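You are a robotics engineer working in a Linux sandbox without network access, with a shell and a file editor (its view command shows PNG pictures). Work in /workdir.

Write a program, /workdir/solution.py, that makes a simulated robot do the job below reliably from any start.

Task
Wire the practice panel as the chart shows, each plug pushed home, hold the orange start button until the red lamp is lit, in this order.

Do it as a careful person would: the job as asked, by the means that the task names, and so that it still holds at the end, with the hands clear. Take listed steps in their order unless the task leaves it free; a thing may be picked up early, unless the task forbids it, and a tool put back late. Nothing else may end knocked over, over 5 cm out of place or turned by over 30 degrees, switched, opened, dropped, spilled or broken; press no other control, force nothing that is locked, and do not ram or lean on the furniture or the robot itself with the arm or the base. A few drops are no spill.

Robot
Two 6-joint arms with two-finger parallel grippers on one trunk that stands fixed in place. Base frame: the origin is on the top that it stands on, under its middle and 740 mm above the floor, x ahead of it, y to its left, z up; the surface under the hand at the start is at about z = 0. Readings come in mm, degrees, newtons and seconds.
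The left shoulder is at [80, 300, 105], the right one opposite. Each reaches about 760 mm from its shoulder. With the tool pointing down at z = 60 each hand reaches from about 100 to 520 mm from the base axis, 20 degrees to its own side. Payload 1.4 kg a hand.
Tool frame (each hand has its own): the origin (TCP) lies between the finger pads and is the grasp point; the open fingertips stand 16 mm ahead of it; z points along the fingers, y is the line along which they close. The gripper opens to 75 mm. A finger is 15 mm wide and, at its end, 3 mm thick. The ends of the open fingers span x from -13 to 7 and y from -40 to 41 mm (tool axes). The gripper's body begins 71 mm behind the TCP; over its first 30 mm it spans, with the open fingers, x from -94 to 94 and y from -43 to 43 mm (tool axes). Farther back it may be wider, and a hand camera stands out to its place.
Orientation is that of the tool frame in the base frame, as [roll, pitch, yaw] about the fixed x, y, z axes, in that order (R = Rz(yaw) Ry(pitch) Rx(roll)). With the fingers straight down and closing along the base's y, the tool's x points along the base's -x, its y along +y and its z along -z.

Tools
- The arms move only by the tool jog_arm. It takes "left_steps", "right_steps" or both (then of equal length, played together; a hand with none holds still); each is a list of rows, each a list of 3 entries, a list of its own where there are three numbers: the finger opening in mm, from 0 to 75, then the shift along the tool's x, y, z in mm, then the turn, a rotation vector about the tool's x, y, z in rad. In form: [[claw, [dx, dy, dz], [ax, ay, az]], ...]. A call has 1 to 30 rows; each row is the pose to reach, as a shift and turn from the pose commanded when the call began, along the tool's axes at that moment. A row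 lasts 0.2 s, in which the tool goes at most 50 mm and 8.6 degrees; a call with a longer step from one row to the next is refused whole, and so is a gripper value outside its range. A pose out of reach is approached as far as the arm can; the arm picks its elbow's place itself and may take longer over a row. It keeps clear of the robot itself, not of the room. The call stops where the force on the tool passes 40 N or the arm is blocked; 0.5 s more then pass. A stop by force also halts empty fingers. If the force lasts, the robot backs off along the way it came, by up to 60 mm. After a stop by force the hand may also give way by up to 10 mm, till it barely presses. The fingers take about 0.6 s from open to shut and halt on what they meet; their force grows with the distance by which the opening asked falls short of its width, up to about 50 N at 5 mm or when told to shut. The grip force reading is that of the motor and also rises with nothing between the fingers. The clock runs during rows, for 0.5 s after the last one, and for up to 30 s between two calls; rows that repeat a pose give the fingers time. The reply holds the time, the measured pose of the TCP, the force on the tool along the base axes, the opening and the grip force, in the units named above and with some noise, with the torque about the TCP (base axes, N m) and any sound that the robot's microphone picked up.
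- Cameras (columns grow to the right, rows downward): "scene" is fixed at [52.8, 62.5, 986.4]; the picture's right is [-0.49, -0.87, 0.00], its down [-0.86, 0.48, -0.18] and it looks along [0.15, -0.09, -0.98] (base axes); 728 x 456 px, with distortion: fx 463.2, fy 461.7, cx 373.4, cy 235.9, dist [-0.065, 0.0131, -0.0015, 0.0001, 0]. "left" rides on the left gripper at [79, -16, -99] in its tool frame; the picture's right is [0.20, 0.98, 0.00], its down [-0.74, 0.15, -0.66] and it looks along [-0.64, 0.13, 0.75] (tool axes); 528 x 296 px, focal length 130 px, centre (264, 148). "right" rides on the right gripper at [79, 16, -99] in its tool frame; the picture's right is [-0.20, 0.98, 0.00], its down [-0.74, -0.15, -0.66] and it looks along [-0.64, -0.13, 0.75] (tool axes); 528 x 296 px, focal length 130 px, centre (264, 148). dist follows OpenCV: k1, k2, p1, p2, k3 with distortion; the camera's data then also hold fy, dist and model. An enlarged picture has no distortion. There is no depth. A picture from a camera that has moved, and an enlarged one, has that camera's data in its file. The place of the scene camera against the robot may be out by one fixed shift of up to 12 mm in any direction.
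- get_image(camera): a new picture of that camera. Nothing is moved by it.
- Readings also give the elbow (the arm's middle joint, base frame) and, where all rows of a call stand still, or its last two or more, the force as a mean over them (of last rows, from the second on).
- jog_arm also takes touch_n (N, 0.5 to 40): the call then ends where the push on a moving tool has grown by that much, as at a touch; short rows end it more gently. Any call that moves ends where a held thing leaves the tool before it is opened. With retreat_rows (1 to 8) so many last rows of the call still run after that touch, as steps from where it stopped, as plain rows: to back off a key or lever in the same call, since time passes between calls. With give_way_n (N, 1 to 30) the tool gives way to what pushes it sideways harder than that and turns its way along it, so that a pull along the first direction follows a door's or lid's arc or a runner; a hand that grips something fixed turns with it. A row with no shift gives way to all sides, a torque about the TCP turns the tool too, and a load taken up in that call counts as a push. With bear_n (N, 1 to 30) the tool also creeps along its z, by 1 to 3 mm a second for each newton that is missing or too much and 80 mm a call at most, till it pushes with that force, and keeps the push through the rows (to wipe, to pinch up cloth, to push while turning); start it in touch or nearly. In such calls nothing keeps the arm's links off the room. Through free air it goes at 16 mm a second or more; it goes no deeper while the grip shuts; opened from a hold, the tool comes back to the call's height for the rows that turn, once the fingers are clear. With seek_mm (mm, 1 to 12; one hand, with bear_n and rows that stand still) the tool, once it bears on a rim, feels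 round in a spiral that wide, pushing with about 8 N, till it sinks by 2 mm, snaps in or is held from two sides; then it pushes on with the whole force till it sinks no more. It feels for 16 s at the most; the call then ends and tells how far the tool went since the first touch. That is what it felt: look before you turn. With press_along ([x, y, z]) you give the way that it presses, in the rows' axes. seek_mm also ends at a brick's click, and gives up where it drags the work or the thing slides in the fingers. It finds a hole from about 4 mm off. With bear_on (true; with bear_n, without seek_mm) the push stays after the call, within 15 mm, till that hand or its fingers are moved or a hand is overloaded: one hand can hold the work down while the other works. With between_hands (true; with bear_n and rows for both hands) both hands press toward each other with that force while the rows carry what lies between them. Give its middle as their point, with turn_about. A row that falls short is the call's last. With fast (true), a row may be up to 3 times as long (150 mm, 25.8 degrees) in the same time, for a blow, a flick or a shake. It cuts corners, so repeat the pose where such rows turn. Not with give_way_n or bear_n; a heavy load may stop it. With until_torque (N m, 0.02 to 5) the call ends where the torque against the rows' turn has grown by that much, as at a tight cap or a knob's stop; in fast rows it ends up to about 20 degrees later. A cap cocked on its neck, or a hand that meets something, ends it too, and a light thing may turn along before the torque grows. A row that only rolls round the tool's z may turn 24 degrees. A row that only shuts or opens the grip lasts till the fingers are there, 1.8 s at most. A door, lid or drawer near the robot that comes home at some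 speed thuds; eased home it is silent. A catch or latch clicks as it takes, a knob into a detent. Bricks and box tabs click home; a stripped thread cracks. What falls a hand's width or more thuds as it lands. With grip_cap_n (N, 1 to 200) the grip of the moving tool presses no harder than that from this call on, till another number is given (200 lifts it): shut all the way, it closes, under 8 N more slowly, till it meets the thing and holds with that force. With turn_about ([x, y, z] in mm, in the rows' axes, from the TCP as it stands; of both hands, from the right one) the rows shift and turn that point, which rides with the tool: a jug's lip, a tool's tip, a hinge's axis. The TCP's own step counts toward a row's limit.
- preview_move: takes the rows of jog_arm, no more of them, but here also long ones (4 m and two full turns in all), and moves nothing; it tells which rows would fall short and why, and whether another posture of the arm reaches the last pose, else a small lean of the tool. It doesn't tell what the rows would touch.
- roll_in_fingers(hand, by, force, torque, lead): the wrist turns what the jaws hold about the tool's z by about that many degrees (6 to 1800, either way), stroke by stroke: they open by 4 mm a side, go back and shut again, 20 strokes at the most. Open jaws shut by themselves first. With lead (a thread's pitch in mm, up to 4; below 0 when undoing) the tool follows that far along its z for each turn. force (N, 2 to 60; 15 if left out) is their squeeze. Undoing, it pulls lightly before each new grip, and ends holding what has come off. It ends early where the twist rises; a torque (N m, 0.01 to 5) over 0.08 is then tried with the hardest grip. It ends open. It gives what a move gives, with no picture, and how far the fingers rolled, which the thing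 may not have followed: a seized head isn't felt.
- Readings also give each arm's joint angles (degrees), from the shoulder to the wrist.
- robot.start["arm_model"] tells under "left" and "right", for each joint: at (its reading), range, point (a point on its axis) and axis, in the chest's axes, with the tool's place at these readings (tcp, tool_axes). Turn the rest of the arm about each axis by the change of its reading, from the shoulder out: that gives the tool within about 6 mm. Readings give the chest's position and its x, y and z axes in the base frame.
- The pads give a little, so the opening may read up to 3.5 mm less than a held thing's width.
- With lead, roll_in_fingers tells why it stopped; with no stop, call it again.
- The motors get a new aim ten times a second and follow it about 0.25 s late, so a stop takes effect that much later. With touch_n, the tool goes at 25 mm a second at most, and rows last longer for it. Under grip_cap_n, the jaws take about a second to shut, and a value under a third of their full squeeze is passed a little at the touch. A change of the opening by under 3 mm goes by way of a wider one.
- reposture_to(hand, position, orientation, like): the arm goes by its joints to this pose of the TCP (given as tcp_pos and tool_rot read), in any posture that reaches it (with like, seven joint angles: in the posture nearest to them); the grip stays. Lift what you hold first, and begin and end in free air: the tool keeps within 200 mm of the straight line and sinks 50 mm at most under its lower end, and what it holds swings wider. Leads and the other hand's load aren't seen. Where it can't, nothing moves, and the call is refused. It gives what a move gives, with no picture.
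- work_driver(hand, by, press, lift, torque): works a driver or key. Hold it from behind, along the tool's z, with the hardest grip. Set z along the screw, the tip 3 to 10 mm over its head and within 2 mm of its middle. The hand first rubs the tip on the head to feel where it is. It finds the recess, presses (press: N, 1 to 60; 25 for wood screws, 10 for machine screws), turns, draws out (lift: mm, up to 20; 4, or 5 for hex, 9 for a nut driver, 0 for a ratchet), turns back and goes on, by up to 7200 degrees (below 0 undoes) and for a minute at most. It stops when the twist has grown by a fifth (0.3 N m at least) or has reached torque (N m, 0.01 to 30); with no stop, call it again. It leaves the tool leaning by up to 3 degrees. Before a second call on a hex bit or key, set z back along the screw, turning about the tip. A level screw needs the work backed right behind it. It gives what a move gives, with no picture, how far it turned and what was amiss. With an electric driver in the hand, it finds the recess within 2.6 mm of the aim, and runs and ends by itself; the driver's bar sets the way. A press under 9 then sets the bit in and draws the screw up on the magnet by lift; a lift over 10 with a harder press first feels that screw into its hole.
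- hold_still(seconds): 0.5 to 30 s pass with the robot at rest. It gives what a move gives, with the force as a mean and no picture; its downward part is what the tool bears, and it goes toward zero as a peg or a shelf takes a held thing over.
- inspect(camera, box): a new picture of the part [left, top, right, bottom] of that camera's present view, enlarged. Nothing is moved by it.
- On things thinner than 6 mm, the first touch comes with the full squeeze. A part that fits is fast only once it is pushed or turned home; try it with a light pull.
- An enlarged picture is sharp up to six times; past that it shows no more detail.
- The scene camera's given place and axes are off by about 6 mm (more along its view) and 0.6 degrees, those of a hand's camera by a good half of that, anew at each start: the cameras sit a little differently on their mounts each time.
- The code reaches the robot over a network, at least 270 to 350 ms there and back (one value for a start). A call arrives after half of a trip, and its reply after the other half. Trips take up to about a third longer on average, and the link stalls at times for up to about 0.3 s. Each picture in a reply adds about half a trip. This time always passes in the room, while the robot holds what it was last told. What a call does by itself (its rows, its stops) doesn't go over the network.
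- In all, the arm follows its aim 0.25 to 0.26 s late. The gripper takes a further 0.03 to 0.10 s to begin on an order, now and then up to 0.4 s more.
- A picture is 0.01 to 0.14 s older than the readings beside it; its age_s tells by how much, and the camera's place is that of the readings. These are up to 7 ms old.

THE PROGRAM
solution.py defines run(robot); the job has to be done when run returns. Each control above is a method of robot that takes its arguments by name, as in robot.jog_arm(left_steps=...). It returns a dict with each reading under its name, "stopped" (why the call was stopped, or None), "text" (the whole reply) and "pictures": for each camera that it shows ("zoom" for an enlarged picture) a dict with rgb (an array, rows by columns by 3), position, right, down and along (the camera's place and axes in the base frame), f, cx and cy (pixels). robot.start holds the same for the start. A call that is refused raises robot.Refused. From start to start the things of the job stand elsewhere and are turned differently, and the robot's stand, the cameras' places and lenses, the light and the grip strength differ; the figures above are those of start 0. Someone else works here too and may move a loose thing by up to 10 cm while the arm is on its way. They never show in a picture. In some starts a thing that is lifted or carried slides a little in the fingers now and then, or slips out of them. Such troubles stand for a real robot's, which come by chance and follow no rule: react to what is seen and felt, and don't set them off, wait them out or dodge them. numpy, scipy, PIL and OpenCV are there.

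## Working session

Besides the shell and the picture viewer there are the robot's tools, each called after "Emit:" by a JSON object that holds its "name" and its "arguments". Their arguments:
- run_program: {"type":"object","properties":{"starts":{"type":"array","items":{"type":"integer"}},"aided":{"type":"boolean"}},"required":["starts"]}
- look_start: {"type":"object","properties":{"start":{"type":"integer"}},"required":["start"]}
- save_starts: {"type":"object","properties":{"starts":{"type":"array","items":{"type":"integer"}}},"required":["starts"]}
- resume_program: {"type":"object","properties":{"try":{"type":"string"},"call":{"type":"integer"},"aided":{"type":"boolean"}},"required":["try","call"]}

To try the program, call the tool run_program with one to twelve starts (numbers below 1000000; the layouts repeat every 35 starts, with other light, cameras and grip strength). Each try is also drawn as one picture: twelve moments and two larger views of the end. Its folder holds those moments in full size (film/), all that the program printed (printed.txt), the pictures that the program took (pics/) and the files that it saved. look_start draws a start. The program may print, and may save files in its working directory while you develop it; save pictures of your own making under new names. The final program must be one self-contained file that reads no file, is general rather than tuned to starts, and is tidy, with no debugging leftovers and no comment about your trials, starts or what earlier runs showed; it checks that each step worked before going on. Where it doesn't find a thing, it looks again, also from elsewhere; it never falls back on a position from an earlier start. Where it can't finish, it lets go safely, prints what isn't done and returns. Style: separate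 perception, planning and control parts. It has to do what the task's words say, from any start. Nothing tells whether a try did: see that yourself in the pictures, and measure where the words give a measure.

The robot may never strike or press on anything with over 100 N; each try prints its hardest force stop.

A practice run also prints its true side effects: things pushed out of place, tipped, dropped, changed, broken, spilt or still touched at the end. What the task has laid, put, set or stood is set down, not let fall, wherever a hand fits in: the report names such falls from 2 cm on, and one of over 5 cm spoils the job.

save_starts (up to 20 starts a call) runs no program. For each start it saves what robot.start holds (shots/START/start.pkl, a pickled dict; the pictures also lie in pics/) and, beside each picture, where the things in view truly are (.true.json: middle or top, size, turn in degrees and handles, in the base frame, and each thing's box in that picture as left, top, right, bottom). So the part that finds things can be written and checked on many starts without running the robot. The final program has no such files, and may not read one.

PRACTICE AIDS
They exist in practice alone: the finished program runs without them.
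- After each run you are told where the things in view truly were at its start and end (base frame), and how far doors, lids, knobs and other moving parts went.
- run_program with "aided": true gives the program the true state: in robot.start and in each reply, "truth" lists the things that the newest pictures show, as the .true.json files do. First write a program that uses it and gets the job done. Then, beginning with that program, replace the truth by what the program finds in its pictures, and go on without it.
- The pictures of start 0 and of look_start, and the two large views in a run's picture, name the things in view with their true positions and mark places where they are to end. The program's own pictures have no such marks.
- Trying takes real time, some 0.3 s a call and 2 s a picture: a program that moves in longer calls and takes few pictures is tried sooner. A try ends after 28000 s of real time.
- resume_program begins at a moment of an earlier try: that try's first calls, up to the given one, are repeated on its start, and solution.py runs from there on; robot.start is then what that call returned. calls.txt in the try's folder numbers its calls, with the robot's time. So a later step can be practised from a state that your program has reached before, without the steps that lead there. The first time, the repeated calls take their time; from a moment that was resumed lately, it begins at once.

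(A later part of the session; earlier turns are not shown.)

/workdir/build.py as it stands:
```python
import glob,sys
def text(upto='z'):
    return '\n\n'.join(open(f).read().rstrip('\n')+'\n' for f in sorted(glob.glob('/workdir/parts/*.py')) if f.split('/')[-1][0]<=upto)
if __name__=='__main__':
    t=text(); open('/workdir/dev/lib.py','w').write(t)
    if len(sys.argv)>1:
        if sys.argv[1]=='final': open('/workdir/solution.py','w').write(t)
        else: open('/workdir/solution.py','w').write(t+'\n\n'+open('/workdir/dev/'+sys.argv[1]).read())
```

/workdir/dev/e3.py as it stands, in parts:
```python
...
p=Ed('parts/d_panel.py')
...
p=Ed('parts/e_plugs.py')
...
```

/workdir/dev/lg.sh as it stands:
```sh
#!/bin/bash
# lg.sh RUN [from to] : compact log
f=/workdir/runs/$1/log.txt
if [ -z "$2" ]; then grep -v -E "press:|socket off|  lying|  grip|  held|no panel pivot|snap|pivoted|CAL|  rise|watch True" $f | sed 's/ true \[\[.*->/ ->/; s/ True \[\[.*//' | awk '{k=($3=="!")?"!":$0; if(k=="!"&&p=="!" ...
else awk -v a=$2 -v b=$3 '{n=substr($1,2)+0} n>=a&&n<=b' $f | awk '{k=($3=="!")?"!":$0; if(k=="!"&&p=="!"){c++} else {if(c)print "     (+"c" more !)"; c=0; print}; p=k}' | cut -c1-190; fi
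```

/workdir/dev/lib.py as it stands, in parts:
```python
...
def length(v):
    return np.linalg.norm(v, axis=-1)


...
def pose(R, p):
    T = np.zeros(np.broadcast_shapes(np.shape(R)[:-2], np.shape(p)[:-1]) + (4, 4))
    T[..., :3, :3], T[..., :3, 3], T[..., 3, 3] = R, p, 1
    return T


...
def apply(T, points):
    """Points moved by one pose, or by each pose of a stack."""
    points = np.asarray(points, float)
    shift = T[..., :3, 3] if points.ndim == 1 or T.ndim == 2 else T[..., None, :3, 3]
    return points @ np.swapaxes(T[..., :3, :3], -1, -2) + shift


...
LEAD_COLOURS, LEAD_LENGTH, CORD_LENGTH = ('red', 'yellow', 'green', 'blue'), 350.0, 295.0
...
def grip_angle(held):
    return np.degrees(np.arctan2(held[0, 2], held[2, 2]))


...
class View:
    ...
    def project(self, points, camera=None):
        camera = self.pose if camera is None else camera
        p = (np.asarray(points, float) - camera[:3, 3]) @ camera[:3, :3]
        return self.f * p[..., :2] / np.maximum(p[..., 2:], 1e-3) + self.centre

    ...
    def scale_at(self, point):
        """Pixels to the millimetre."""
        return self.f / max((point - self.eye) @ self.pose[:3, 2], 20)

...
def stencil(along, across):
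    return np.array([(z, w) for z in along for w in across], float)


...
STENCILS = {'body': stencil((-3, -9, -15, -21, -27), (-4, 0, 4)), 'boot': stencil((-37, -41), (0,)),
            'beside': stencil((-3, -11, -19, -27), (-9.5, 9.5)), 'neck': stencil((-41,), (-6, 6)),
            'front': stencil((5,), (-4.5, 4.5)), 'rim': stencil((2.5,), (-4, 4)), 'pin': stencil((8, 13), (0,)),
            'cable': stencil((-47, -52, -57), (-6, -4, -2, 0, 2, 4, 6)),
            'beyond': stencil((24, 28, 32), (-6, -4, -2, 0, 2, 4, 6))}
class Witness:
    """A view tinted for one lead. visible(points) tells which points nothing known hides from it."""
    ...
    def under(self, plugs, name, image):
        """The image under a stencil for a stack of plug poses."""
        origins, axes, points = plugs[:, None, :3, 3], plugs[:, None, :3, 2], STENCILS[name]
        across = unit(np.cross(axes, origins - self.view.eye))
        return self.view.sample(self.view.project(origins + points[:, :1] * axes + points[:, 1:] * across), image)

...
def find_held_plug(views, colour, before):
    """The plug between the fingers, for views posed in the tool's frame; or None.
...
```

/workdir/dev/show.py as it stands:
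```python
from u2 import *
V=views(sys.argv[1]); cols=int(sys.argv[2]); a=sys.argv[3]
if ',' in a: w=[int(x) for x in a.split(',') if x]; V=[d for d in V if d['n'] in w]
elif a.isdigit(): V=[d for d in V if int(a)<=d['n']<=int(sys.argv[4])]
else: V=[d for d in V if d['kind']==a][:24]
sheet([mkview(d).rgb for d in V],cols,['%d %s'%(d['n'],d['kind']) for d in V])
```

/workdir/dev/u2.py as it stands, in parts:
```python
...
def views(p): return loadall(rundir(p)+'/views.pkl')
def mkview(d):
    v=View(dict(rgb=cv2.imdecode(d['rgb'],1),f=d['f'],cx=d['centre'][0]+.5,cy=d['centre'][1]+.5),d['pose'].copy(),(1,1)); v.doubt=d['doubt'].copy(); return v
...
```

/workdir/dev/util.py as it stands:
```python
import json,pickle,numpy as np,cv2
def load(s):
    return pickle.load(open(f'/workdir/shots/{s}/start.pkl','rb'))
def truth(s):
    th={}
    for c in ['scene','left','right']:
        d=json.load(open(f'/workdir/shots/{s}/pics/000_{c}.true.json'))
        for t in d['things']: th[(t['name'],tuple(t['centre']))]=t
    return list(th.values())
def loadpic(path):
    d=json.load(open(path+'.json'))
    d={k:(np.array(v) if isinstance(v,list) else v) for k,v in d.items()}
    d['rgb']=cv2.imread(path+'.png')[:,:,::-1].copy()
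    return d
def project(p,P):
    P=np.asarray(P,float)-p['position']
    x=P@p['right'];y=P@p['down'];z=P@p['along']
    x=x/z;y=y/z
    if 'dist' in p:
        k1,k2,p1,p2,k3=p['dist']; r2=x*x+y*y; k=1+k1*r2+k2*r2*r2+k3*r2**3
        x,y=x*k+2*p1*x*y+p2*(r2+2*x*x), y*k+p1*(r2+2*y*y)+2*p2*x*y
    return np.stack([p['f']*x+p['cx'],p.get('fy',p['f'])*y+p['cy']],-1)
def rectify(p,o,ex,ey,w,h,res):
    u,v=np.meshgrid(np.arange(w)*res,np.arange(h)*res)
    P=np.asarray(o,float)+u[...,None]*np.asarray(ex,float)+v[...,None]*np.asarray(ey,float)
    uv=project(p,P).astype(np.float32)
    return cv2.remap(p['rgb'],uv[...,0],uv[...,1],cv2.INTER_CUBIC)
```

```bash
cd /workdir && cat parts/e_plugs.py
```

```text
# ======================================================================================================
# Perception: plugs
# ======================================================================================================


def tint(view, colour):
    """How much each pixel looks like a lead's colour, or like the brass of a pin: about 0 to 1."""
    r, g, b = np.moveaxis(view.rgb.astype(np.float32), 2, 0)
    top = np.maximum(np.maximum(r, g), b) + 20
    if colour == 'red':
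        return np.clip((r - np.maximum(g, b) - 0.8 * np.abs(g - b)) / top / 0.55, 0, 1)
    if colour == 'yellow':
        return np.clip((np.minimum(r, g) - b - np.maximum(np.abs(r - g) - 0.15 * top, 0)) / top / 0.55, 0, 1)
    if colour == 'green':
        return np.clip(((g - r) / top - 0.15) / 0.4, 0, 1) * np.clip((g - b) / top / 0.12, 0, 1)
    if colour == 'blue':
        return np.clip((b - np.maximum(r, g)) / top / 0.4, 0, 1)
    return np.clip((r - b) / top / 0.4 + 0.3, 0, 1.5)


def stencil(along, across):
    return np.array([(z, w) for z in along for w in across], float)


# Points (along the plug, across it) on the parts of a plug and beside them.
STENCILS = {'body': stencil((-3, -9, -15, -21, -27), (-4, 0, 4)), 'boot': stencil((-37, -41), (0,)),
            'beside': stencil((-3, -11, -19, -27), (-9.5, 9.5)), 'neck': stencil((-41,), (-6, 6)),
            'front': stencil((5,), (-4.5, 4.5)), 'rim': stencil((2.5,), (-4, 4)), 'pin': stencil((8, 13), (0,)),
            'cable': stencil((-47, -52, -57), (-6, -4, -2, 0, 2, 4, 6)),
            'beyond': stencil((24, 28, 32), (-6, -4, -2, 0, 2, 4, 6))}


class Witness:
    """A view tinted for one lead. visible(points) tells which points nothing known hides from it."""

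    def __init__(self, view, colour, visible=lambda points: True):
        self.view, self.visible = view, visible
        self.lead, self.brass = tint(view, colour), tint(view, 'brass')

    def under(self, plugs, name, image):
        """The image under a stencil for a stack of plug poses."""
        origins, axes, points = plugs[:, None, :3, 3], plugs[:, None, :3, 2], STENCILS[name]
        across = unit(np.cross(axes, origins - self.view.eye))
        return self.view.sample(self.view.project(origins + points[:, :1] * axes + points[:, 1:] * across), image)

    def likeness(self, plugs):
        """How well each pose explains a whole plug: up to about 1."""
        body, beside, front, neck, boot, pin = (self.under(plugs, name, self.lead).mean(1)
                                                for name in ('body', 'beside', 'front', 'neck', 'boot', 'pin'))
        cable, beyond = (self.under(plugs, name, self.lead).reshape(len(plugs), 3, -1).max(2).mean(1)
                         for name in ('cable', 'beyond'))
        return 0.7 * (body - 0.7 * beside - 0.25 * front - 0.2 * neck) + body * (0.15 * (boot - pin + cable) - 0.1 * beyond)

    def front_likeness(self, plugs):
        """How well each pose explains the front of a plug and its pin."""
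        body, beside, front, rim = (self.under(plugs, name, self.lead)[:, :count].mean(1)
                                    for name, count in (('body', 6), ('beside', 4), ('front', 2), ('rim', 2)))
        pin = self.under(plugs, 'pin', self.brass).mean(1) - self.under(plugs, 'front', self.brass).mean(1)
        return body - 0.7 * beside - 0.4 * (front + rim) + 0.5 * pin

    def fill(self, points):
        """How much of the picture close around each point has the lead's colour."""
        right, down = self.view.pose[:3, :2].T
        pixels = self.view.project(points[:, None] + 3.5 * (CIRCLE[::2, :1] * right + CIRCLE[::2, 1:] * down))
        return (self.view.sample(pixels, self.lead) * self.view.shows(pixels)).mean(1)


def plug_outline(view, plug):
    """Points on the plug's silhouette (in its own frame), their pixels, outward normals and parts."""
    hulls = {}
    for name, corners in PLUG_PARTS.items():
        pixels = view.project(apply(plug, corners)).astype(np.float32)
        order = cv2.convexHull(pixels, returnPoints=False)[:, 0]
        hulls[name] = corners[order], pixels[order]
    found = []
    for name, (corners, pixels) in hulls.items():
        others = [hull[1] for other, hull in hulls.items() if other != name]
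        for a, b, p, q in zip(corners, np.roll(corners, -1, 0), pixels, np.roll(pixels, -1, 0)):
            normal = unit([q[1] - p[1], p[0] - q[0]])
            count = int(length(b - a) / 1.5 + 0.6) * (length(q - p) > 0.3)
            for share in (np.arange(count) + 0.5) / max(count, 1):
                pixel = p + share * (q - p)
                if all(cv2.pointPolygonTest(hull, tuple(map(float, pixel + normal)), True) < -1 for hull in others):
                    found.append((a + share * (b - a), normal, name))
    return tuple(map(np.array, zip(*found)))


class Trace:
    """The edges that a picture has within reach mm of a plug's outline."""

    def __init__(self, witness, plug, reach):
        view, scale = witness.view, witness.view.scale_at(plug[:3, 3])
        points, normals, names = plug_outline(view, plug)
        pixels = view.project(apply(plug, points))
        seen = view.shows(pixels, 3) & witness.visible(apply(plug, points))
        edges, heights, on_pin = pixels.copy(), np.zeros(len(pixels)), names == 'pin'
        for part, image in ((seen & ~on_pin, witness.lead), (seen & on_pin, witness.brass)):
            if part.any():
                edges[part], heights[part] = find_edges(view, -image, pixels[part], normals[part], np.ceil(1 + reach * scale))
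        good = heights > np.where(on_pin, 0.06, 0.12)
        if (good & on_pin).any():
            edges[good & on_pin] = centre_edges(view, edges[good & on_pin], normals[good & on_pin])
        self.view, self.noise = view, 0.35 + 0.1 * scale * reach
        self.counts = np.maximum([(seen & ~on_pin).sum(), (seen & on_pin).sum()], 8)
        self.points, self.normals, self.edges, self.on_pin = points[good], normals[good], edges[good], on_pin[good]

    def misses(self, plug, swell):
        """By how many standard deviations each edge is off. Blur may make the body swell a little."""
        across = ((self.view.project(apply(plug, self.points)) - self.edges) * self.normals).sum(1)
        return (across + swell * ~self.on_pin) / self.noise

    def shares(self, plug, swell):
        near = np.abs(self.misses(plug, swell)) < 2
        return np.array([(near & ~self.on_pin).sum(), (near & self.on_pin).sum()]) / self.counts


@dataclass
class Sighting:
    """A plug's pose, and the least shares of its body's and its pin's outline that the pictures bear out."""
    pose: np.ndarray
    body: float = 0.0
    pin: float = 0.0
    likeness: float = 0.0

    @property
    def middle(self):
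        return apply(self.pose, PLUG_MIDDLE)

    @property
    def worth(self):
        return self.body + self.likeness

    @property
    def front_worth(self):
        return self.body + 0.5 * self.pin


def fit_plug(witnesses, plug, doubts):
    """Sharpen a plug's pose on its outline. doubts(pose) gives what speaks against a pose, in standard deviations."""
    swells = np.zeros(len(witnesses))
    for reach in (3.0, 1.5, 0.8):
        traces, start = [Trace(witness, plug, reach) for witness in witnesses], plug
        if min(len(trace.points) for trace in traces) < 10:
            return Sighting(plug)

        def moved(c):
            return start @ pose(from_rotvec([c[0], c[1], 0]), c[2:5])

        def misfit(c):
            guess = moved(c)
            miss = np.concatenate([trace.misses(guess, swell) for trace, swell in zip(traces, c[5:])])
            return np.r_[0.6 * np.sign(miss) * np.sqrt(np.log1p(miss ** 2)), doubts(guess), c[5:] / 0.3]
        change = least_squares(misfit, np.r_[np.zeros(5), swells], max_nfev=15).x
        plug, swells = moved(change), change[5:]
    shares = np.min([trace.shares(plug, swell) for trace, swell in zip(traces, swells)], 0)
    return Sighting(plug, *shares, np.mean([witness.likeness(plug[None])[0] for witness in witnesses]))


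def likely_plugs(witnesses, middles, axes):
    """For each middle the direction in which it looks most like a plug, where it does at all."""
    options = []
    for part in np.array_split(middles, 1 + len(middles) * len(axes) // 6000) if len(middles) else []:
        plugs = frame(axes, UP, part[:, None] - PLUG_MIDDLE[2] * axes)
        scores = np.mean([witness.likeness(plugs.reshape(-1, 4, 4)) for witness in witnesses], 0).reshape(len(part), -1)
        options += [Sighting(row[score.argmax()], likeness=score.max()) for row, score in zip(plugs, scores) if score.max() > 0.4]
    return options


def distinct(view, sightings, apart):
    """The five surest sightings that lie apart in a picture."""
    kept = []
    for sighting in sorted(sightings, key=lambda s: -s.worth):
        if len(kept) < 5 and all(length(view.project(sighting.middle) - view.project(other.middle))
                                 > apart * view.scale_at(other.middle) for other in kept):
            kept.append(sighting)
    return kept


def unlikely_pixels(view, room):
    """Where the picture shows things that have a lead's colour but are no loose plug."""
    hulls = [apply(seated_plug(socket), PLUG_PARTS['body'] * [1.3, 1.3, 1]) for socket in room.seated]
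    hulls += [disc(top_of(name), ROUND_PARTS[name][2]) for name in ('JOG', 'START', 'RUN', 'READY')]
    if room.chart is not None:
        hulls.append(apply(room.chart, [up * CHART_SLOPE + [0, y, 0] for up in (15, 310) for y in (-210, 210)]))
    return reduce(np.logical_or, map(view.mask, hulls))


def find_lying_plugs(view, colour, ignored, expected=None):
    """Plugs that lie flat on the table or the panel, or as high and as steep as an expected one; the surest first."""
    witness, options = Witness(view, colour), []
    rows, columns = np.nonzero((witness.lead > 0.45) & ~ignored)
    pixels = np.stack([columns, rows], 1)[::1 + len(rows) // 20000]
    stances = [(PLUG_RADIUS, 0.0), (PANEL_TOP + PLUG_RADIUS, 0.0)]
    if expected is not None:
        stance = apply(expected, PLUG_MIDDLE)[2], np.clip(dip(expected[:3, 2]), -85, 85)
        stances += [stance] * bool((np.abs(np.subtract(stances, stance)) > [8, 12]).any(1).all())
    for kind, (level, slope) in enumerate(stances):
        middles = np.unique(np.round(view.on_level(pixels, level) / [2.5, 2.5, 1]), axis=0) * [2.5, 2.5, 1]
        outside = box_distance(middles[:, :2], -PANEL_HALF, PANEL_HALF)
        middles = middles[(outside > 0, outside < 0, outside < 150)[kind] & (box_distance(middles[:, :2], *WORK_ZONE) < 0)]
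        fill = witness.fill(middles)
        options += likely_plugs([witness], middles[np.argsort(-fill)[:min((fill > 0.5).sum(), 1500)]],
                                dipped(np.r_[0:360:10.0], slope))

    def fit(start):
        return fit_plug([witness], start.pose, lambda plug: [(apply(plug, PLUG_MIDDLE)[2] - start.middle[2]) / 2.5,
                                                             (dip(plug[:3, 2]) - dip(start.pose[:3, 2])) / 3])
    sure = 1.33 if expected is None else 1.15
    return [sighting for sighting in distinct(view, map(fit, distinct(view, options, 11)), 9) if sighting.worth > sure]


def find_plugs_in_space(views, colour, room, around):
    """Loose plugs in any attitude near a point, by two views of them; the surest first."""
    witnesses = [Witness(view, colour) for view in views]
    middles = np.stack(grid(*(np.r_[-120:121:3.0] + value for value in around[:2]), np.r_[6:125:3.0]), 1)
    for witness in witnesses:
        middles = middles[witness.view.sample(witness.view.project(middles), witness.lead) > 0.45]
    middles = middles[room.solid_distance(middles) > 3]
    fill = np.min([witness.fill(middles) for witness in witnesses], 0)
    axes = dipped(*grid(np.r_[0:360:15.0], [-35.0, -15, 0, 15, 35, 55, 70, 85]))
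    options = likely_plugs(witnesses, middles[np.argsort(-fill)[:min((fill > 0.5).sum(), 500)]], axes)
    fits = (fit_plug(witnesses, option.pose, lambda plug: []) for option in distinct(views[0], options, 6))
    return [sighting for sighting in distinct(views[0], fits, 12)
            if sighting.worth > 1.05 and room.distance(apply(sighting.pose, PLUG_ENDS)).min() > -2]


def clear_of_fingers(eye, held, points):
    """Which points of a held plug an eye sees in front of the pads, where it is well lit (tool frame)."""
    clear = (points - PINCH) @ held[:3, 2] > 3
    for y in np.sign(eye[1]) * np.array([PLUG_RADIUS, PLUG_RADIUS + 3]):
        share = (y - eye[1]) / (points[:, 1] - eye[1])
        x, _, z = (eye + share[:, None] * (points - eye)).T
        clear &= ~((share < 1.08) & (x < 9) & (z < FINGER_TIP + 2))
    return clear


def find_held_plug(views, colour, before):
    """The plug between the fingers, for views posed in the tool's frame; or None.

    The pads keep it in the hand's middle plane. A view from the side shows all the rest. The hand's own camera
    sees that plane nearly edge-on, so with it alone the earlier grip angle is trusted unless another fits much better."""
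    witnesses = [Witness(view, colour) for view in views]
    angle, sunk = grip_angle(before), grip_place(before)[1]
    sideways = any(abs(unit(view.eye - PINCH)[1]) > 0.3 for view in views)
    plane = 0.5 if len(views) > 1 else 0.1

    def fit(start, spread):
        def doubts(held):
            return [(grip_place(held)[1] - sunk) / (10 if sideways else 2.5), (grip_angle(held) - grip_angle(start)) / spread,
                    (held[1, 3] - before[1, 3]) / plane, np.degrees(held[1, 2] - before[1, 2]) / (0.3 + 2 * plane)]
        for witness in witnesses:
            witness.visible = partial(clear_of_fingers, witness.view.eye, start)
        return fit_plug(witnesses, start, doubts)

    def likeliest(angles, sinkings):
        starts = held_plug(*grid(angles, np.r_[5:38:1.5], sinkings))
        return starts[sum(witness.front_likeness(starts) for witness in witnesses).argmax()]

    best = fit(before, 20 if sideways else 0.7)
    if sideways and best.front_worth < 1.1:
        others = [fit(likeliest(angle + np.r_[-span:span + 1:span / 6], np.r_[-8:13:2.0]), 20) for span in (12, 42)]
        best = max(best, *others, key=lambda s: s.front_worth - abs(grip_angle(s.pose) - angle) / 100)
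    if not sideways and best.front_worth < 1.0:
        best = max(best, fit(likeliest([angle], [sunk]), 0.7), key=lambda s: s.front_worth)
    if not sideways and best.front_worth < 0.8:
        turned = max((fit(likeliest([other], [sunk]), 6) for other in (5, 25, 45, 65, 85)), key=lambda s: s.front_worth)
        best = turned if turned.front_worth > max(best.front_worth + 0.3, 1.05) else best
    return best if best.front_worth > 0.6 else None


def find_standing_plug(view, colour, socket):
    """How far a plug stands out of a socket beyond home; None if none is seen in it."""
    lowest = SOCKET_TOP + (5 if ROUND_PARTS[socket][5] == colour else -3)
    witness, home = Witness(view, colour, lambda points: points[:, 2] > lowest), seated_plug(socket)

    def doubts(plug):
        return [*((plug[:2, 3] - home[:2, 3]) / 0.4), *(np.degrees(plug[:2, 2]) / 2)]
    best = max((fit_plug([witness], shifted(home, rise * UP), doubts) for rise in (0, 5, 10)), key=lambda s: s.worth)
    return best.pose[2, 3] - SOCKET_TOP if best.worth > 0.8 else None
```

```bash
cd /workdir/dev && python build.py 2>/dev/null; cd /workdir && python build.py && cd dev && python show.py 033_start137 3 247,251,258,270,283,288,287,293,292 && cp v.png v1.png && python show.py 033_start129 3 337,340,348,360,365,364,312,318,327 && cp v.png v2.png
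```

```text
(no output)
```

View /workdir/dev/v1.png

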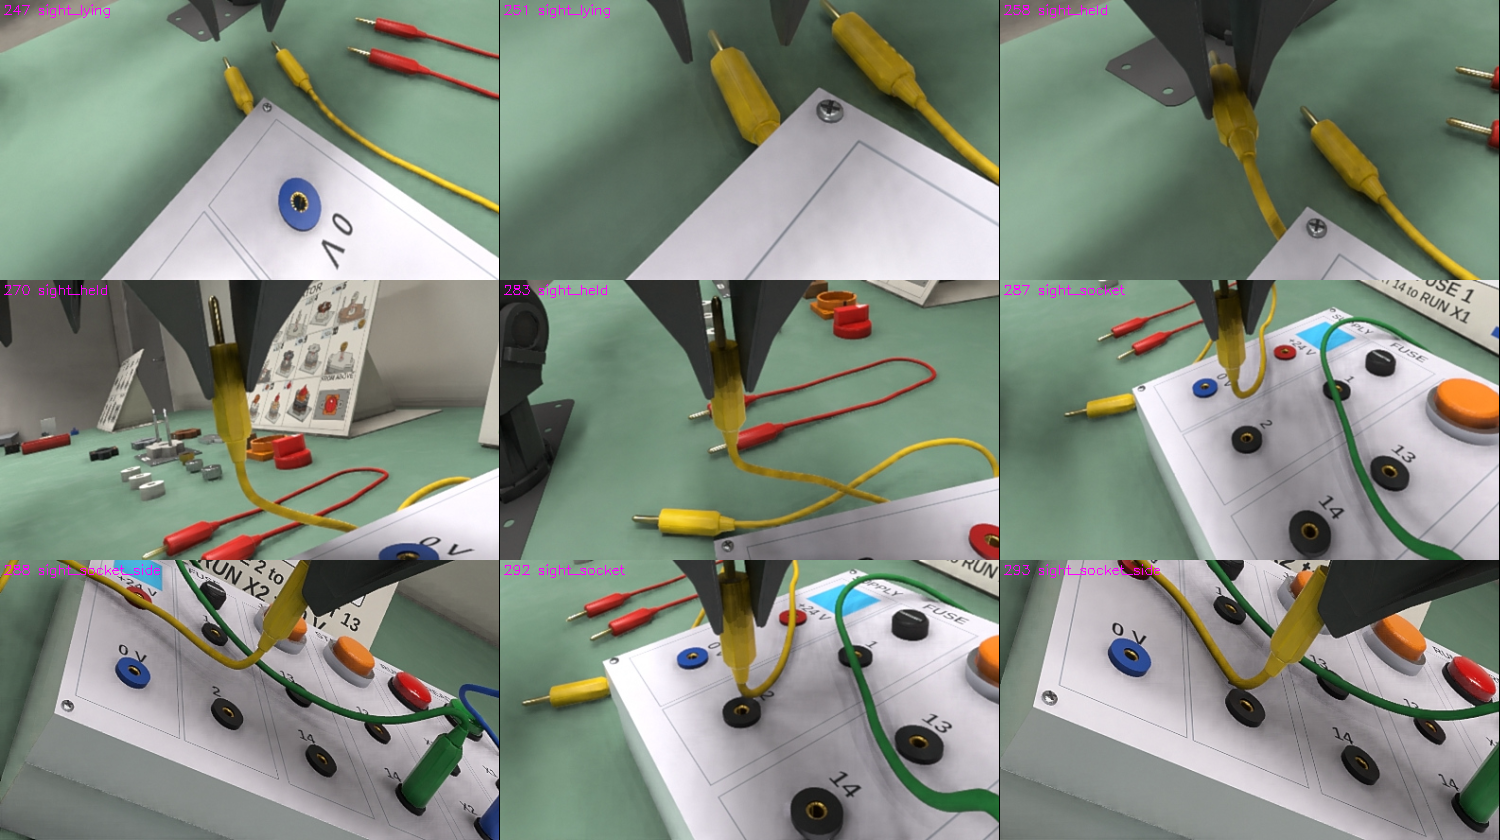

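View /workdir/dev/v2.png

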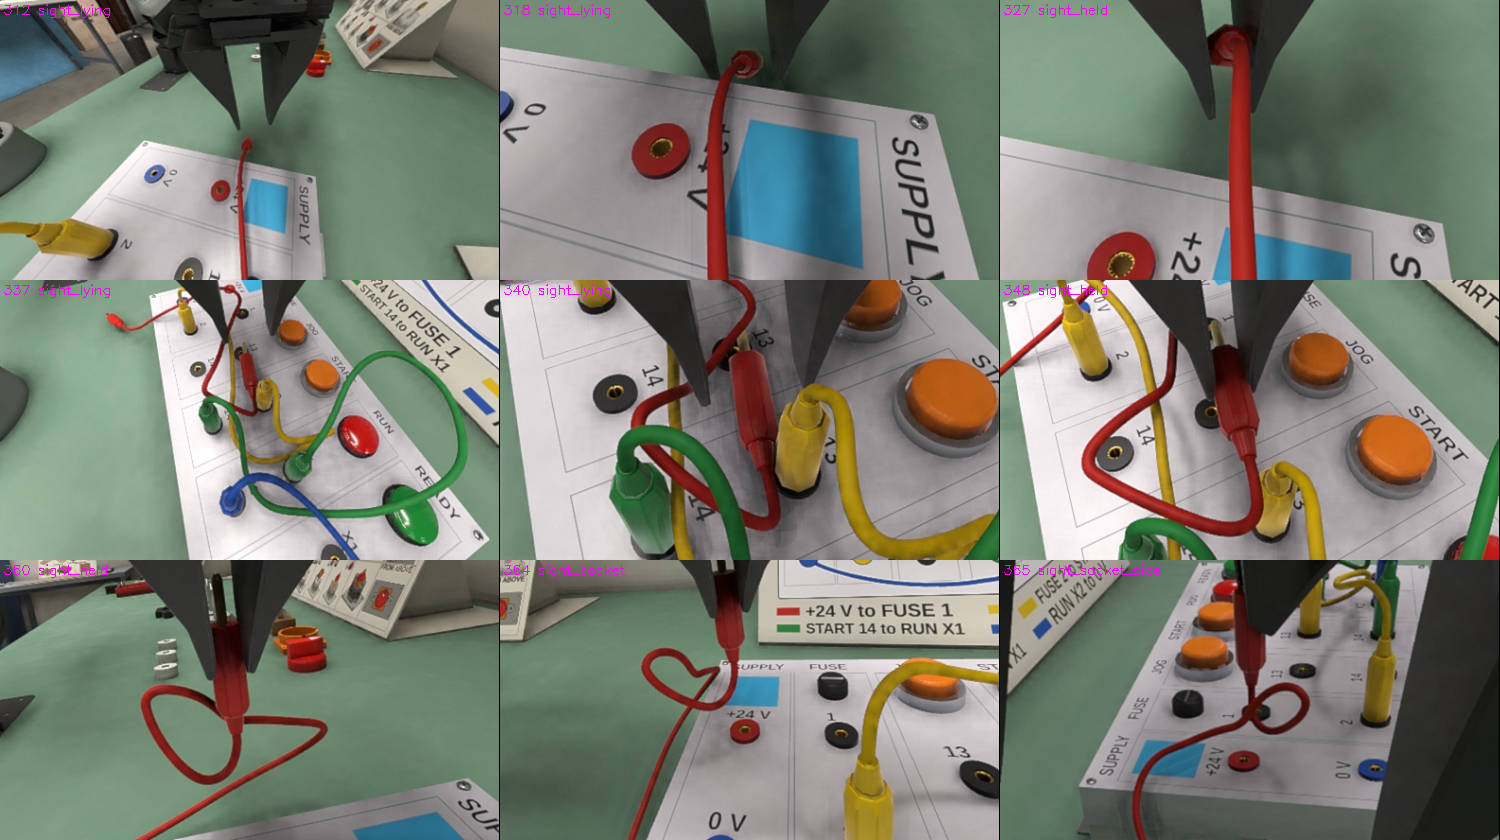

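```bash
cd /workdir; cat parts/b_models.py | sed -n 1,110p; cat parts/c_pictures.py | sed -n 1,90p
```

```text
# ======================================================================================================
# Models of the things and the robot
# ======================================================================================================

PANEL_HALF, PANEL_TOP = np.array([85.0, 150.0]), 52.0
SOCKET_TOP, SOCKET_RADIUS, BUTTON_TRAVEL = 54.5, 7.5, 4.0
SOCKETS = {'+24 V': (12, 122), '0 V': (-48, 122), 'FUSE 1': (12, 76), 'FUSE 2': (-48, 76),
           'JOG 13': (-8, 27), 'JOG 14': (-52, 27), 'START 13': (-8, -25), 'START 14': (-52, -25),
           'RUN X1': (-8, -75), 'RUN X2': (-52, -75), 'READY X1': (-8, -122), 'READY X2': (-52, -122)}
# name: x, y, radius, foot, top, colour
FITTINGS = {'FUSE': (48, 76, 8, 52, 62, 'dark'), 'JOG': (48, 27, 13.5, 58, 66, 'orange'),
            'START': (48, -25, 13.5, 58, 66, 'orange'), 'RUN': (48, -75, 14.2, 52, 62, 'red'),
            'READY': (48, -122, 14.2, 52, 62, 'green'), 'SUPPLY': (48, 122, 17, 52, 52, 'cyan')}
ROUND_PARTS = {name: (x, y, SOCKET_RADIUS, PANEL_TOP, SOCKET_TOP, {'+24 V': 'red', '0 V': 'blue'}.get(name, 'dark'))
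               for name, (x, y) in SOCKETS.items()} | FITTINGS
LEAD_COLOURS, LEAD_LENGTH, CORD_LENGTH = ('red', 'yellow', 'green', 'blue'), 350.0, 295.0

# The chart leans on a stand and shows the panel enlarged. Its origin is the middle of its lower edge.
CHART_SCALE, CHART_MIDDLE, CHART_SIZE = 1.26, 156.0, np.array([195.0, 420.0, 268.0])
CHART_SLOPE = np.array([np.cos(np.radians(61.5)), 0, np.sin(np.radians(61.5))])
CHART_NORMAL = np.cross([0, 1, 0], -CHART_SLOPE)

# Boxes (low corner, high corner): the panel, its sockets, its fittings, room around JOG, and the neighbouring work place.
FIXED_BOXES = [([-85, -150, 0], [85, 150, PANEL_TOP]), ([-60, -130, 0], [20, 130, SOCKET_TOP]),
               ([34, -137, 0], [62, 85, 66]), ([29, 8, 0], [67, 46, 71]), ([215, 450, 0], [500, 950, 330])]
BUTTON_ZONE = ([27, -46, 0], [69, 48, 73])
WORK_ZONE = ([-345, -560], [290, 560])
CHART_ZONE, BACK_WALL = ([150, -340, 0], [450, 340, 280]), 405.0

# A plug's origin is where the pin leaves the body; z runs along the pin and y stands on a flat of the body.
PIN_LENGTH, BODY_LENGTH, PLUG_RADIUS, BOOT_END = 18.0, 34.0, 6.0, 42.0
PIN_TIP, PLUG_MIDDLE = np.array([0, 0, PIN_LENGTH]), np.array([0, 0, -15.0])
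PLUG_ENDS = np.array([-BOOT_END * UP, PIN_TIP])

# Where a plug picked off the table lies between the pads (tool frame), and how far behind its origin.
PINCH, HOLD_BACK, FINGER_TIP = np.array([-1.0, 0, 10.5]), 23.0, 16.0
FINGER_MARK, SHUT_TIPS = np.array([4.2, 1.5, 15.3]), np.array([2.0, 0, FINGER_TIP])
HELD_GAPS = (9.5, 14.0)


def top_of(name):
    x, y, _, _, top, _ = ROUND_PARTS[name]
    return np.array([x, y, top], float)


def on_chart(x, y):
    return (CHART_MIDDLE + CHART_SCALE * x) * CHART_SLOPE + [0, CHART_SCALE * y, 0]


def seated_plug(socket):
    return frame(-UP, [0, 1, 0], top_of(socket))


def held_plug(angle, hold_back=HOLD_BACK, sunk=0.0):
    """A plug in the tool's frame, turned by an angle from the fingers toward the camera and sunk away from it."""
    R = turn([0, 1, 0], np.float64(angle))
    return pose(R, PINCH + np.asarray(hold_back)[..., None] * R[..., 2] - np.asarray(sunk)[..., None] * R[..., 0])


def grip_angle(held):
    return np.degrees(np.arctan2(held[0, 2], held[2, 2]))


def grip_place(held):
    """The hold_back and sunk of a held plug."""
    sunk, _, along = apply(inv(held), PINCH)
    return -along, sunk


def lathe(profile, sides):
    """Corners of a many-sided solid of revolution from (z, radius across the flats) pairs."""
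    ring = heading((np.arange(sides) + 0.5) * 360 / sides) / np.cos(np.pi / sides)
    return np.concatenate([radius * ring + z * UP for z, radius in profile])


PLUG_PARTS = {'body': lathe([(0, 6), (-31, 6), (-BODY_LENGTH, 4.7)], 8),
              'boot': lathe([(-BODY_LENGTH, 3.7), (-BOOT_END, 2.5)], 12),
              'pin': lathe([(0, 2), (15.5, 2), (PIN_LENGTH, 0.8)], 12)}


class Kinematics:
    """Closed-form kinematics of one arm in the robot's frame, from the robot's description of its joints.

    The joints are swing, shoulder, elbow, wrist pitch, wrist yaw and roll."""

    USED = [0, 1, 3, 4, 5, 6]

    def __init__(self, description, chest):
        self.at, self.limits, points, axes = (np.array(description[key], float)[self.USED]
                                              for key in ('at', 'range', 'point', 'axis'))
        self.points, self.axes = points + chest, unit(axes)
        self.home = pose(nearest_rotation(description['tool_axes']), np.array(description['tcp']) + chest)
        self.foot = self.points[0] * [1, 1, 0]
        wrist = self.points[5] + self.axes[5] * ((self.points[4] - self.points[5]) @ self.axes[5])
        self.wrist_in_tool = apply(inv(self.home), wrist)
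        chain = (np.array([*self.points[1:4], wrist]) - self.foot) @ np.array([heading(bearing(wrist - self.foot)), UP]).T
        self.shoulder = chain[0]
        self.nose = wrist + 72 * unit(np.cross(wrist - self.points[3], np.cross(UP, wrist - self.foot)))
        self.upper, self.fore, self.neck = length(np.diff(chain, axis=0))
        self.signs = np.sign([self.axes[0, 2], 1, 1, 1, self.axes[4] @ -self.home[:3, 0], self.axes[5] @ self.home[:3, 2]])
        self.zero = np.zeros(6)
        self.zero = self.at - self.solve(self.home)[0]

    def links(self, q):
        """How the joint angles (..., 6) move each link from where the description has it."""
        T, moves = IDENTITY, []
        for point, axis, change in zip(self.points, self.axes, np.moveaxis(q - self.at, -1, 0)):
            T = T @ placed(turn(axis, change), point, point)
            moves.append(T)
        return moves
# ======================================================================================================
# Perception: pictures, spots, edges and the fingers
# ======================================================================================================

CIRCLE = heading(np.arange(16) * 22.5)[:, :2]


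def camera_pose(picture):
    return pose(nearest_rotation([picture[key] for key in ('right', 'down', 'along')]), picture['position'])


class View:
    """A picture as a pinhole camera. Its pose (axes: right, down, along) is in doubt by (degrees, mm).

    located tells whether the pose has been corrected by the panel in the picture."""

    def __init__(self, picture, camera, doubt):
        self.rgb = np.ascontiguousarray(picture['rgb'], np.uint8)
        self.f = float(picture['f'])
        self.centre = np.array([picture['cx'], picture['cy']], float) - 0.5
        self.size = np.array(self.rgb.shape[1::-1])
        self.pose, self.doubt, self.located = camera, np.repeat(doubt, 3), False
        if 'dist' in picture:
            bent, straight = (np.array([[self.f, 0, self.centre[0]], [0, fy, self.centre[1]], [0, 0, 1]])
                              for fy in (picture['fy'], self.f))
            self.rgb = cv2.undistort(self.rgb, bent, np.array(picture['dist']), None, straight)

    @property
    def eye(self):
        return self.pose[:3, 3]

    def project(self, points, camera=None):
        camera = self.pose if camera is None else camera
        p = (np.asarray(points, float) - camera[:3, 3]) @ camera[:3, :3]
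        return self.f * p[..., :2] / np.maximum(p[..., 2:], 1e-3) + self.centre

    def rays(self, pixels):
        xy = (np.asarray(pixels, float) - self.centre) / self.f
        return unit(np.concatenate([xy, np.ones_like(xy[..., :1])], -1)) @ self.pose[:3, :3].T

    def on_level(self, pixels, z):
        rays = self.rays(pixels)
        return self.eye + rays * ((z - self.eye[2]) / np.minimum(rays[..., 2], -1e-3))[..., None]

    def scale_at(self, point):
        """Pixels to the millimetre."""
        return self.f / max((point - self.eye) @ self.pose[:3, 2], 20)

    def shows(self, pixels, border=1):
        return ((pixels >= border) & (pixels <= self.size - 1 - border)).all(-1)

    def sample(self, pixels, image=None):
        image = self.rgb if image is None else image
        flat = np.clip(np.asarray(pixels, np.float32).reshape(-1, 2), -9, 9999)
        grid = np.resize(flat, (len(flat) // 1024 + 1, 1024, 2))
        values = cv2.remap(image, grid, None, cv2.INTER_LINEAR, borderMode=cv2.BORDER_REPLICATE)
        return values.reshape(-1, *image.shape[2:])[:len(flat)].reshape(np.shape(pixels)[:-1] + image.shape[2:])

    def mask(self, points):
        """The pixels that the convex hull of the points covers."""
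        covered = np.zeros(self.rgb.shape[:2], np.uint8)
        pairs = (points[:, None] + np.linspace(0, 1, 9)[:, None, None, None] * (points - points[:, None])).reshape(-1, 3)
        pairs = pairs[(pairs - self.eye) @ self.pose[:3, 2] > 10]
        if len(pairs):
            cv2.fillConvexPoly(covered, cv2.convexHull(np.clip(self.project(pairs), -2e4, 2e4).astype(np.int32)), 1)
        return covered > 0


def colour_name(rgb, white):
    r, g, b = np.asarray(rgb, float) / np.maximum(white, 1)
    top, low = max(r, g, b), min(r, g, b)
    if top - low < 0.14 or top - low < 0.3 * top:
        return 'dark' if top < 0.75 else 'white'
    hue = np.degrees(np.arctan2(np.sqrt(3) * (g - b), 2 * r - g - b)) % 360
    names = [(13, 'red'), (37, 'orange'), (75, 'yellow'), (175, 'green'), (207, 'cyan'), (290, 'blue'), (361, 'red')]
    return next(name for limit, name in names if hue < limit)


@dataclass
class Spots:
    pixels: np.ndarray
    radii: np.ndarray
    colours: np.ndarray


def find_spots(view):
    """Compact dark or coloured spots on a white ground."""
    grey = view.rgb.min(2)
    found = []
    for level in range(36, 215, 16):
```

```bash
cd /workdir/dev && cat > t30.py <<'EOF'
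from u2 import *
from multiprocessing import Pool
def feats(w,plug):
    def un(al,ac,img):
        STENCILS['_']=stencil(al,ac); return w.under(plug[None],'_',img)[0].reshape(len(al),-1)
    body=np.median(un((-2,-5,-8),(-2,0,2),w.lead))
    pin=np.median(un((4,6,8,10,12),(-1,0,1),w.lead))
    shoulder=np.mean(un((1.5,3),(-3.2,3.2),w.lead))
    rgb=w.view.rgb.astype(np.float32); ch=rgb/(rgb.sum(2,keepdims=True)+30)
    def col(al,ac):
        STENCILS['_']=stencil(al,ac); return w.under(plug[None],'_',ch)[0]
    b=np.median(col((-2,-5,-8),(-2,0,2)),0); d=np.median(length(col((4,6,8,10,12),(-1,0,1))-b))
    return body,pin,shoulder,d
def job(run):
    out=[]
    for d in views(run):
        if d['kind'] not in('sight_held','sight_socket') or d.get('held') is None: continue
        if d['kind']=='sight_socket' and d['n']%3: continue
        v=mkview(d); v.pose=d['seat']
        s=find_held_plug([v],d['colour'],d['held'])
        if s is None: continue
        w=Witness(v,d['colour'])
        px=v.project(apply(s.pose,[0,0,2.])); r=int(24*v.scale_at(s.pose[:3,3]))
        M=np.array([[48/r,0,48-px[0]*48/r],[0,48/r,48-px[1]*48/r]]); crop=cv2.warpAffine(v.rgb,M,(96,96))
        out.append(dict(run=run,n=d['n'],kind=d['kind'],colour=d['colour'],angle=grip_angle(s.pose),body=s.body,pin=s.pin,f=feats(w,s.pose),crop=crop))
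    return out
if __name__=='__main__':
    runs=[os.path.basename(p) for p in sorted(glob.glob('/workdir/runs/03[13]_start*')+glob.glob('/workdir/runs/026_start*'))]
    with Pool(2) as p: R=sum(p.map(job,runs,1),[])
    pickle.dump(R,open('held30.pkl','wb')); print(len(R))
EOF
OMP_NUM_THREADS=1 timeout 570 python t30.py
```

```text
1236
```

```bash
cd /workdir/dev && cat > t31.py <<'EOF'
from u2 import *
R=pickle.load(open('held30.pkl','rb'))
def flipped(r): return (r['run']=='033_start137' and 256<r['n']<526) or (r['run']=='033_start129' and 346<r['n']<607)
rows=[]
for c in LEAD_COLOURS:
    for fl in (0,1):
        S=[r for r in R if r['colour']==c and flipped(r)==fl]
        if not S: continue
        F=np.array([[*r['f'],r['f'][1]/max(r['f'][0],.2),r['pin']] for r in S])
        print(c,fl,len(S))
        for k,nm in enumerate(['body','pin','shoulder','d','ratio','pinshare']): print('   ',nm,np.round(np.percentile(F[:,k],[0,1,5,50,95,99,100]),2).tolist())
    S=sorted([r for r in R if r['colour']==c and not flipped(r)],key=lambda r:r['f'][3])[:14]
    ims=[]
    for r in S:
        im=r['crop'].copy(); cv2.putText(im,'%s %d'%(r['run'][1:3]+'_'+r['run'][9:],r['n']),(0,9),0,0.33,(255,255,255),1); cv2.putText(im,'%.2f %.2f %d'%(r['f'][3],r['f'][1],r['angle']),(0,92),0,0.33,(255,255,255),1); ims.append(im)
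    rows.append(np.hstack(ims))
cv2.imwrite('v.png',np.vstack(rows)[:,:,::-1])
EOF
python t31.py
```

```text
red 0 301
    body [0.0, 0.0, 0.97, 1.0, 1.0, 1.0, 1.0]
    pin [0.0, 0.0, 0.0, 0.0, 0.51, 0.96, 1.0]
    shoulder [0.0, 0.0, 0.0, 0.87, 1.0, 1.0, 1.0]
    d [0.05, 0.07, 0.13, 0.25, 0.3, 0.35, 0.35]
    ratio [0.0, 0.0, 0.0, 0.0, 0.53, 1.0, 4.86]
    pinshare [0.0, 0.05, 0.11, 0.73, 0.95, 0.96, 1.0]
red 1 9
    body [1.0, 1.0, 1.0, 1.0, 1.0, 1.0, 1.0]
    pin [0.39, 0.44, 0.64, 1.0, 1.0, 1.0, 1.0]
    shoulder [0.59, 0.61, 0.68, 0.86, 0.99, 1.0, 1.0]
    d [0.01, 0.01, 0.01, 0.04, 0.18, 0.24, 0.26]
    ratio [0.39, 0.44, 0.64, 1.0, 1.0, 1.0, 1.0]
    pinshare [0.1, 0.1, 0.1, 0.1, 0.31, 0.33, 0.33]
yellow 0 321
    body [0.0, 0.0, 0.77, 0.97, 1.0, 1.0, 1.0]
    pin [0.0, 0.0, 0.01, 0.46, 0.61, 0.96, 1.0]
    shoulder [0.0, 0.0, 0.0, 0.66, 0.93, 0.96, 1.0]
    d [0.03, 0.04, 0.11, 0.16, 0.27, 0.33, 0.37]
    ratio [0.0, 0.0, 0.01, 0.49, 0.86, 2.13, 2.65]
    pinshare [0.0, 0.01, 0.2, 0.7, 0.92, 1.0, 1.0]
yellow 1 15
    body [0.88, 0.88, 0.89, 0.96, 1.0, 1.0, 1.0]
    pin [0.91, 0.91, 0.91, 0.94, 0.99, 1.0, 1.0]
    shoulder [0.87, 0.87, 0.87, 0.91, 0.95, 0.96, 0.96]
    d [0.01, 0.01, 0.01, 0.02, 0.02, 0.03, 0.03]
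    ratio [0.96, 0.96, 0.96, 0.99, 1.03, 1.03, 1.04]
    pinshare [0.05, 0.05, 0.05, 0.25, 0.36, 0.37, 0.37]
green 0 277
    body [0.06, 0.21, 0.65, 0.78, 0.9, 0.94, 1.0]
    pin [0.0, 0.0, 0.0, 0.0, 0.0, 0.0, 0.7]
    shoulder [0.0, 0.0, 0.01, 0.57, 0.82, 0.94, 1.0]
    d [0.07, 0.16, 0.17, 0.2, 0.22, 0.25, 0.3]
    ratio [0.0, 0.0, 0.0, 0.0, 0.0, 0.0, 0.86]
    pinshare [0.0, 0.0, 0.29, 0.75, 0.91, 0.97, 1.0]
blue 0 313
    body [0.0, 0.71, 0.88, 0.98, 1.0, 1.0, 1.0]
    pin [0.0, 0.0, 0.0, 0.0, 0.0, 0.81, 1.0]
    shoulder [0.0, 0.0, 0.0, 0.82, 0.98, 0.99, 1.0]
    d [0.04, 0.07, 0.25, 0.33, 0.35, 0.38, 0.39]
    ratio [0.0, 0.0, 0.0, 0.0, 0.0, 0.98, 1.17]
    pinshare [0.0, 0.0, 0.16, 0.75, 0.95, 0.99, 1.0]
```

View /workdir/dev/v.png

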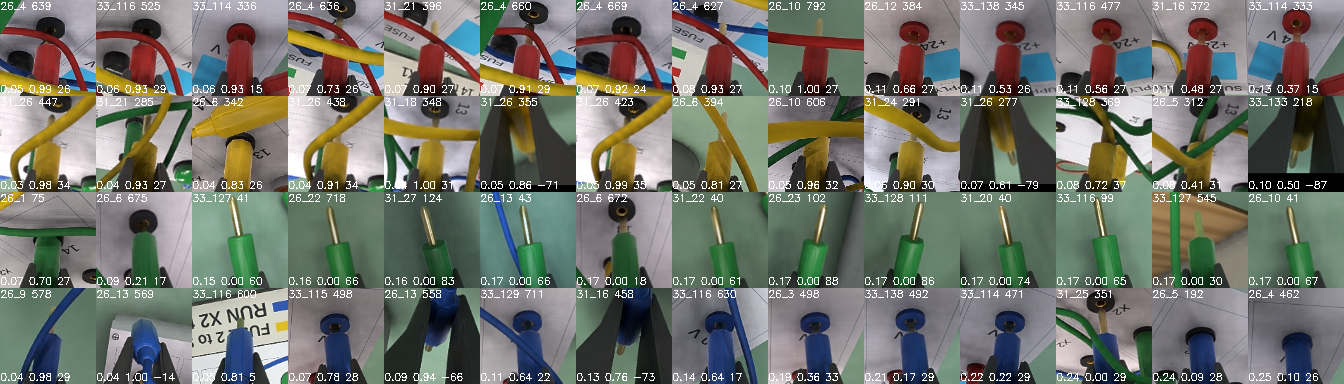

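```bash
cd /workdir && dev/lg.sh 033_start137 86 134; cd dev; python show.py 033_start137 3 91 116
```

```text
[86 197s]   rise after push 0.8 [[-8, -75, 63, -124, 90], [-38, -84, 58, 42, 0]]
[90 201s]   rise 0.5
[90 201s]   rise -0.2
[90 201s] INSERTED RUN X1 True [[-8, -75, 63, -124, 90], [-38, -84, 58, 42, 0]]
[94 213s] STEP green [] true [[-8, -75, 63, -124, 90], [-38, -84, 58, 42, 0]] -> None
[94 213s] HANDSEARCH green
[96 222s]   no panel search_spot
[103 243s] STEP green [[-34, -83, 55, -138, 0]] true [[-8, -75, 63, -124, 90], [-38, -84, 58, 42, 0]] -> ('right', 'right', 'START 14', [-34, -83], 'cost 15.7 grasp 8.1 open 38 angle 90')
[105 249s]   lying [-36, -83, 55, -139, -2] others 0 true [[-8, -75, 63, -124, 90], [-38, -84, 58, 42, 0]]
[108 253s]   lying [-35, -83, 54, -138, 0] others 0 true [[-8, -75, 63, -124, 90], [-38, -84, 58, 42, 0]]
[111 259s]   press: lead [0.5 0.7 5.6] at [-24.7 -72.7  68. ] F [2.1 2.6 8.4] T [0.01, 0.08, -0.01]
[112 260s]   press: lead [-0.1  0.3  9.5] at [-24.6 -72.9  67.6] F [ 1.7  1.6 11.1] T [0.04, 0.14, -0.04]
[113 262s]   grip ang 90.3 back 23.0 sunk 0.0 at [-21.6 -79.4  68.4]
[113 262s]   grip: lean 0 open 38 cost 9.5
[114 264s]   ! ['heard: pop']
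[115 264s]   held None gap 11.4
[117 272s]   no panel pivot
[121 282s]   press: lead [ 2.4 -0.3 -2.6] at [ 77.3 -52.4  70.6] F [ 2.7  1.1 -1.1] T [0.06, -0.03, 0.06]
[122 284s]   press: lead [ 1.6  0.5 -0.8] at [ 76.6 -52.2  70.6] F [2.7 1.5 0.3] T [-0.03, 0.06, 0.04]
[126 289s]   held None gap 11.2
[126 289s] pivoted [ 87.8 -53.9 114.3] [[102, -53, 97, -92, 36], [95, -70, 7, -108, 4]]
[129 300s]   watch True eye [-171.9  184.   139.4] side 0.84 holder az -128
[131 300s]   socket off [15.  22.9 51.3] lean 53.2 ang -16.3 back 20.1 sunk -0.6 y-0.0 b0.58 p0.83 v1 | err [0.3 0.1 0.4] truelean 54
[131 300s]   (raise) the green plug lies askew in the fingers
[132 304s] PLUG_IN FAILED
```

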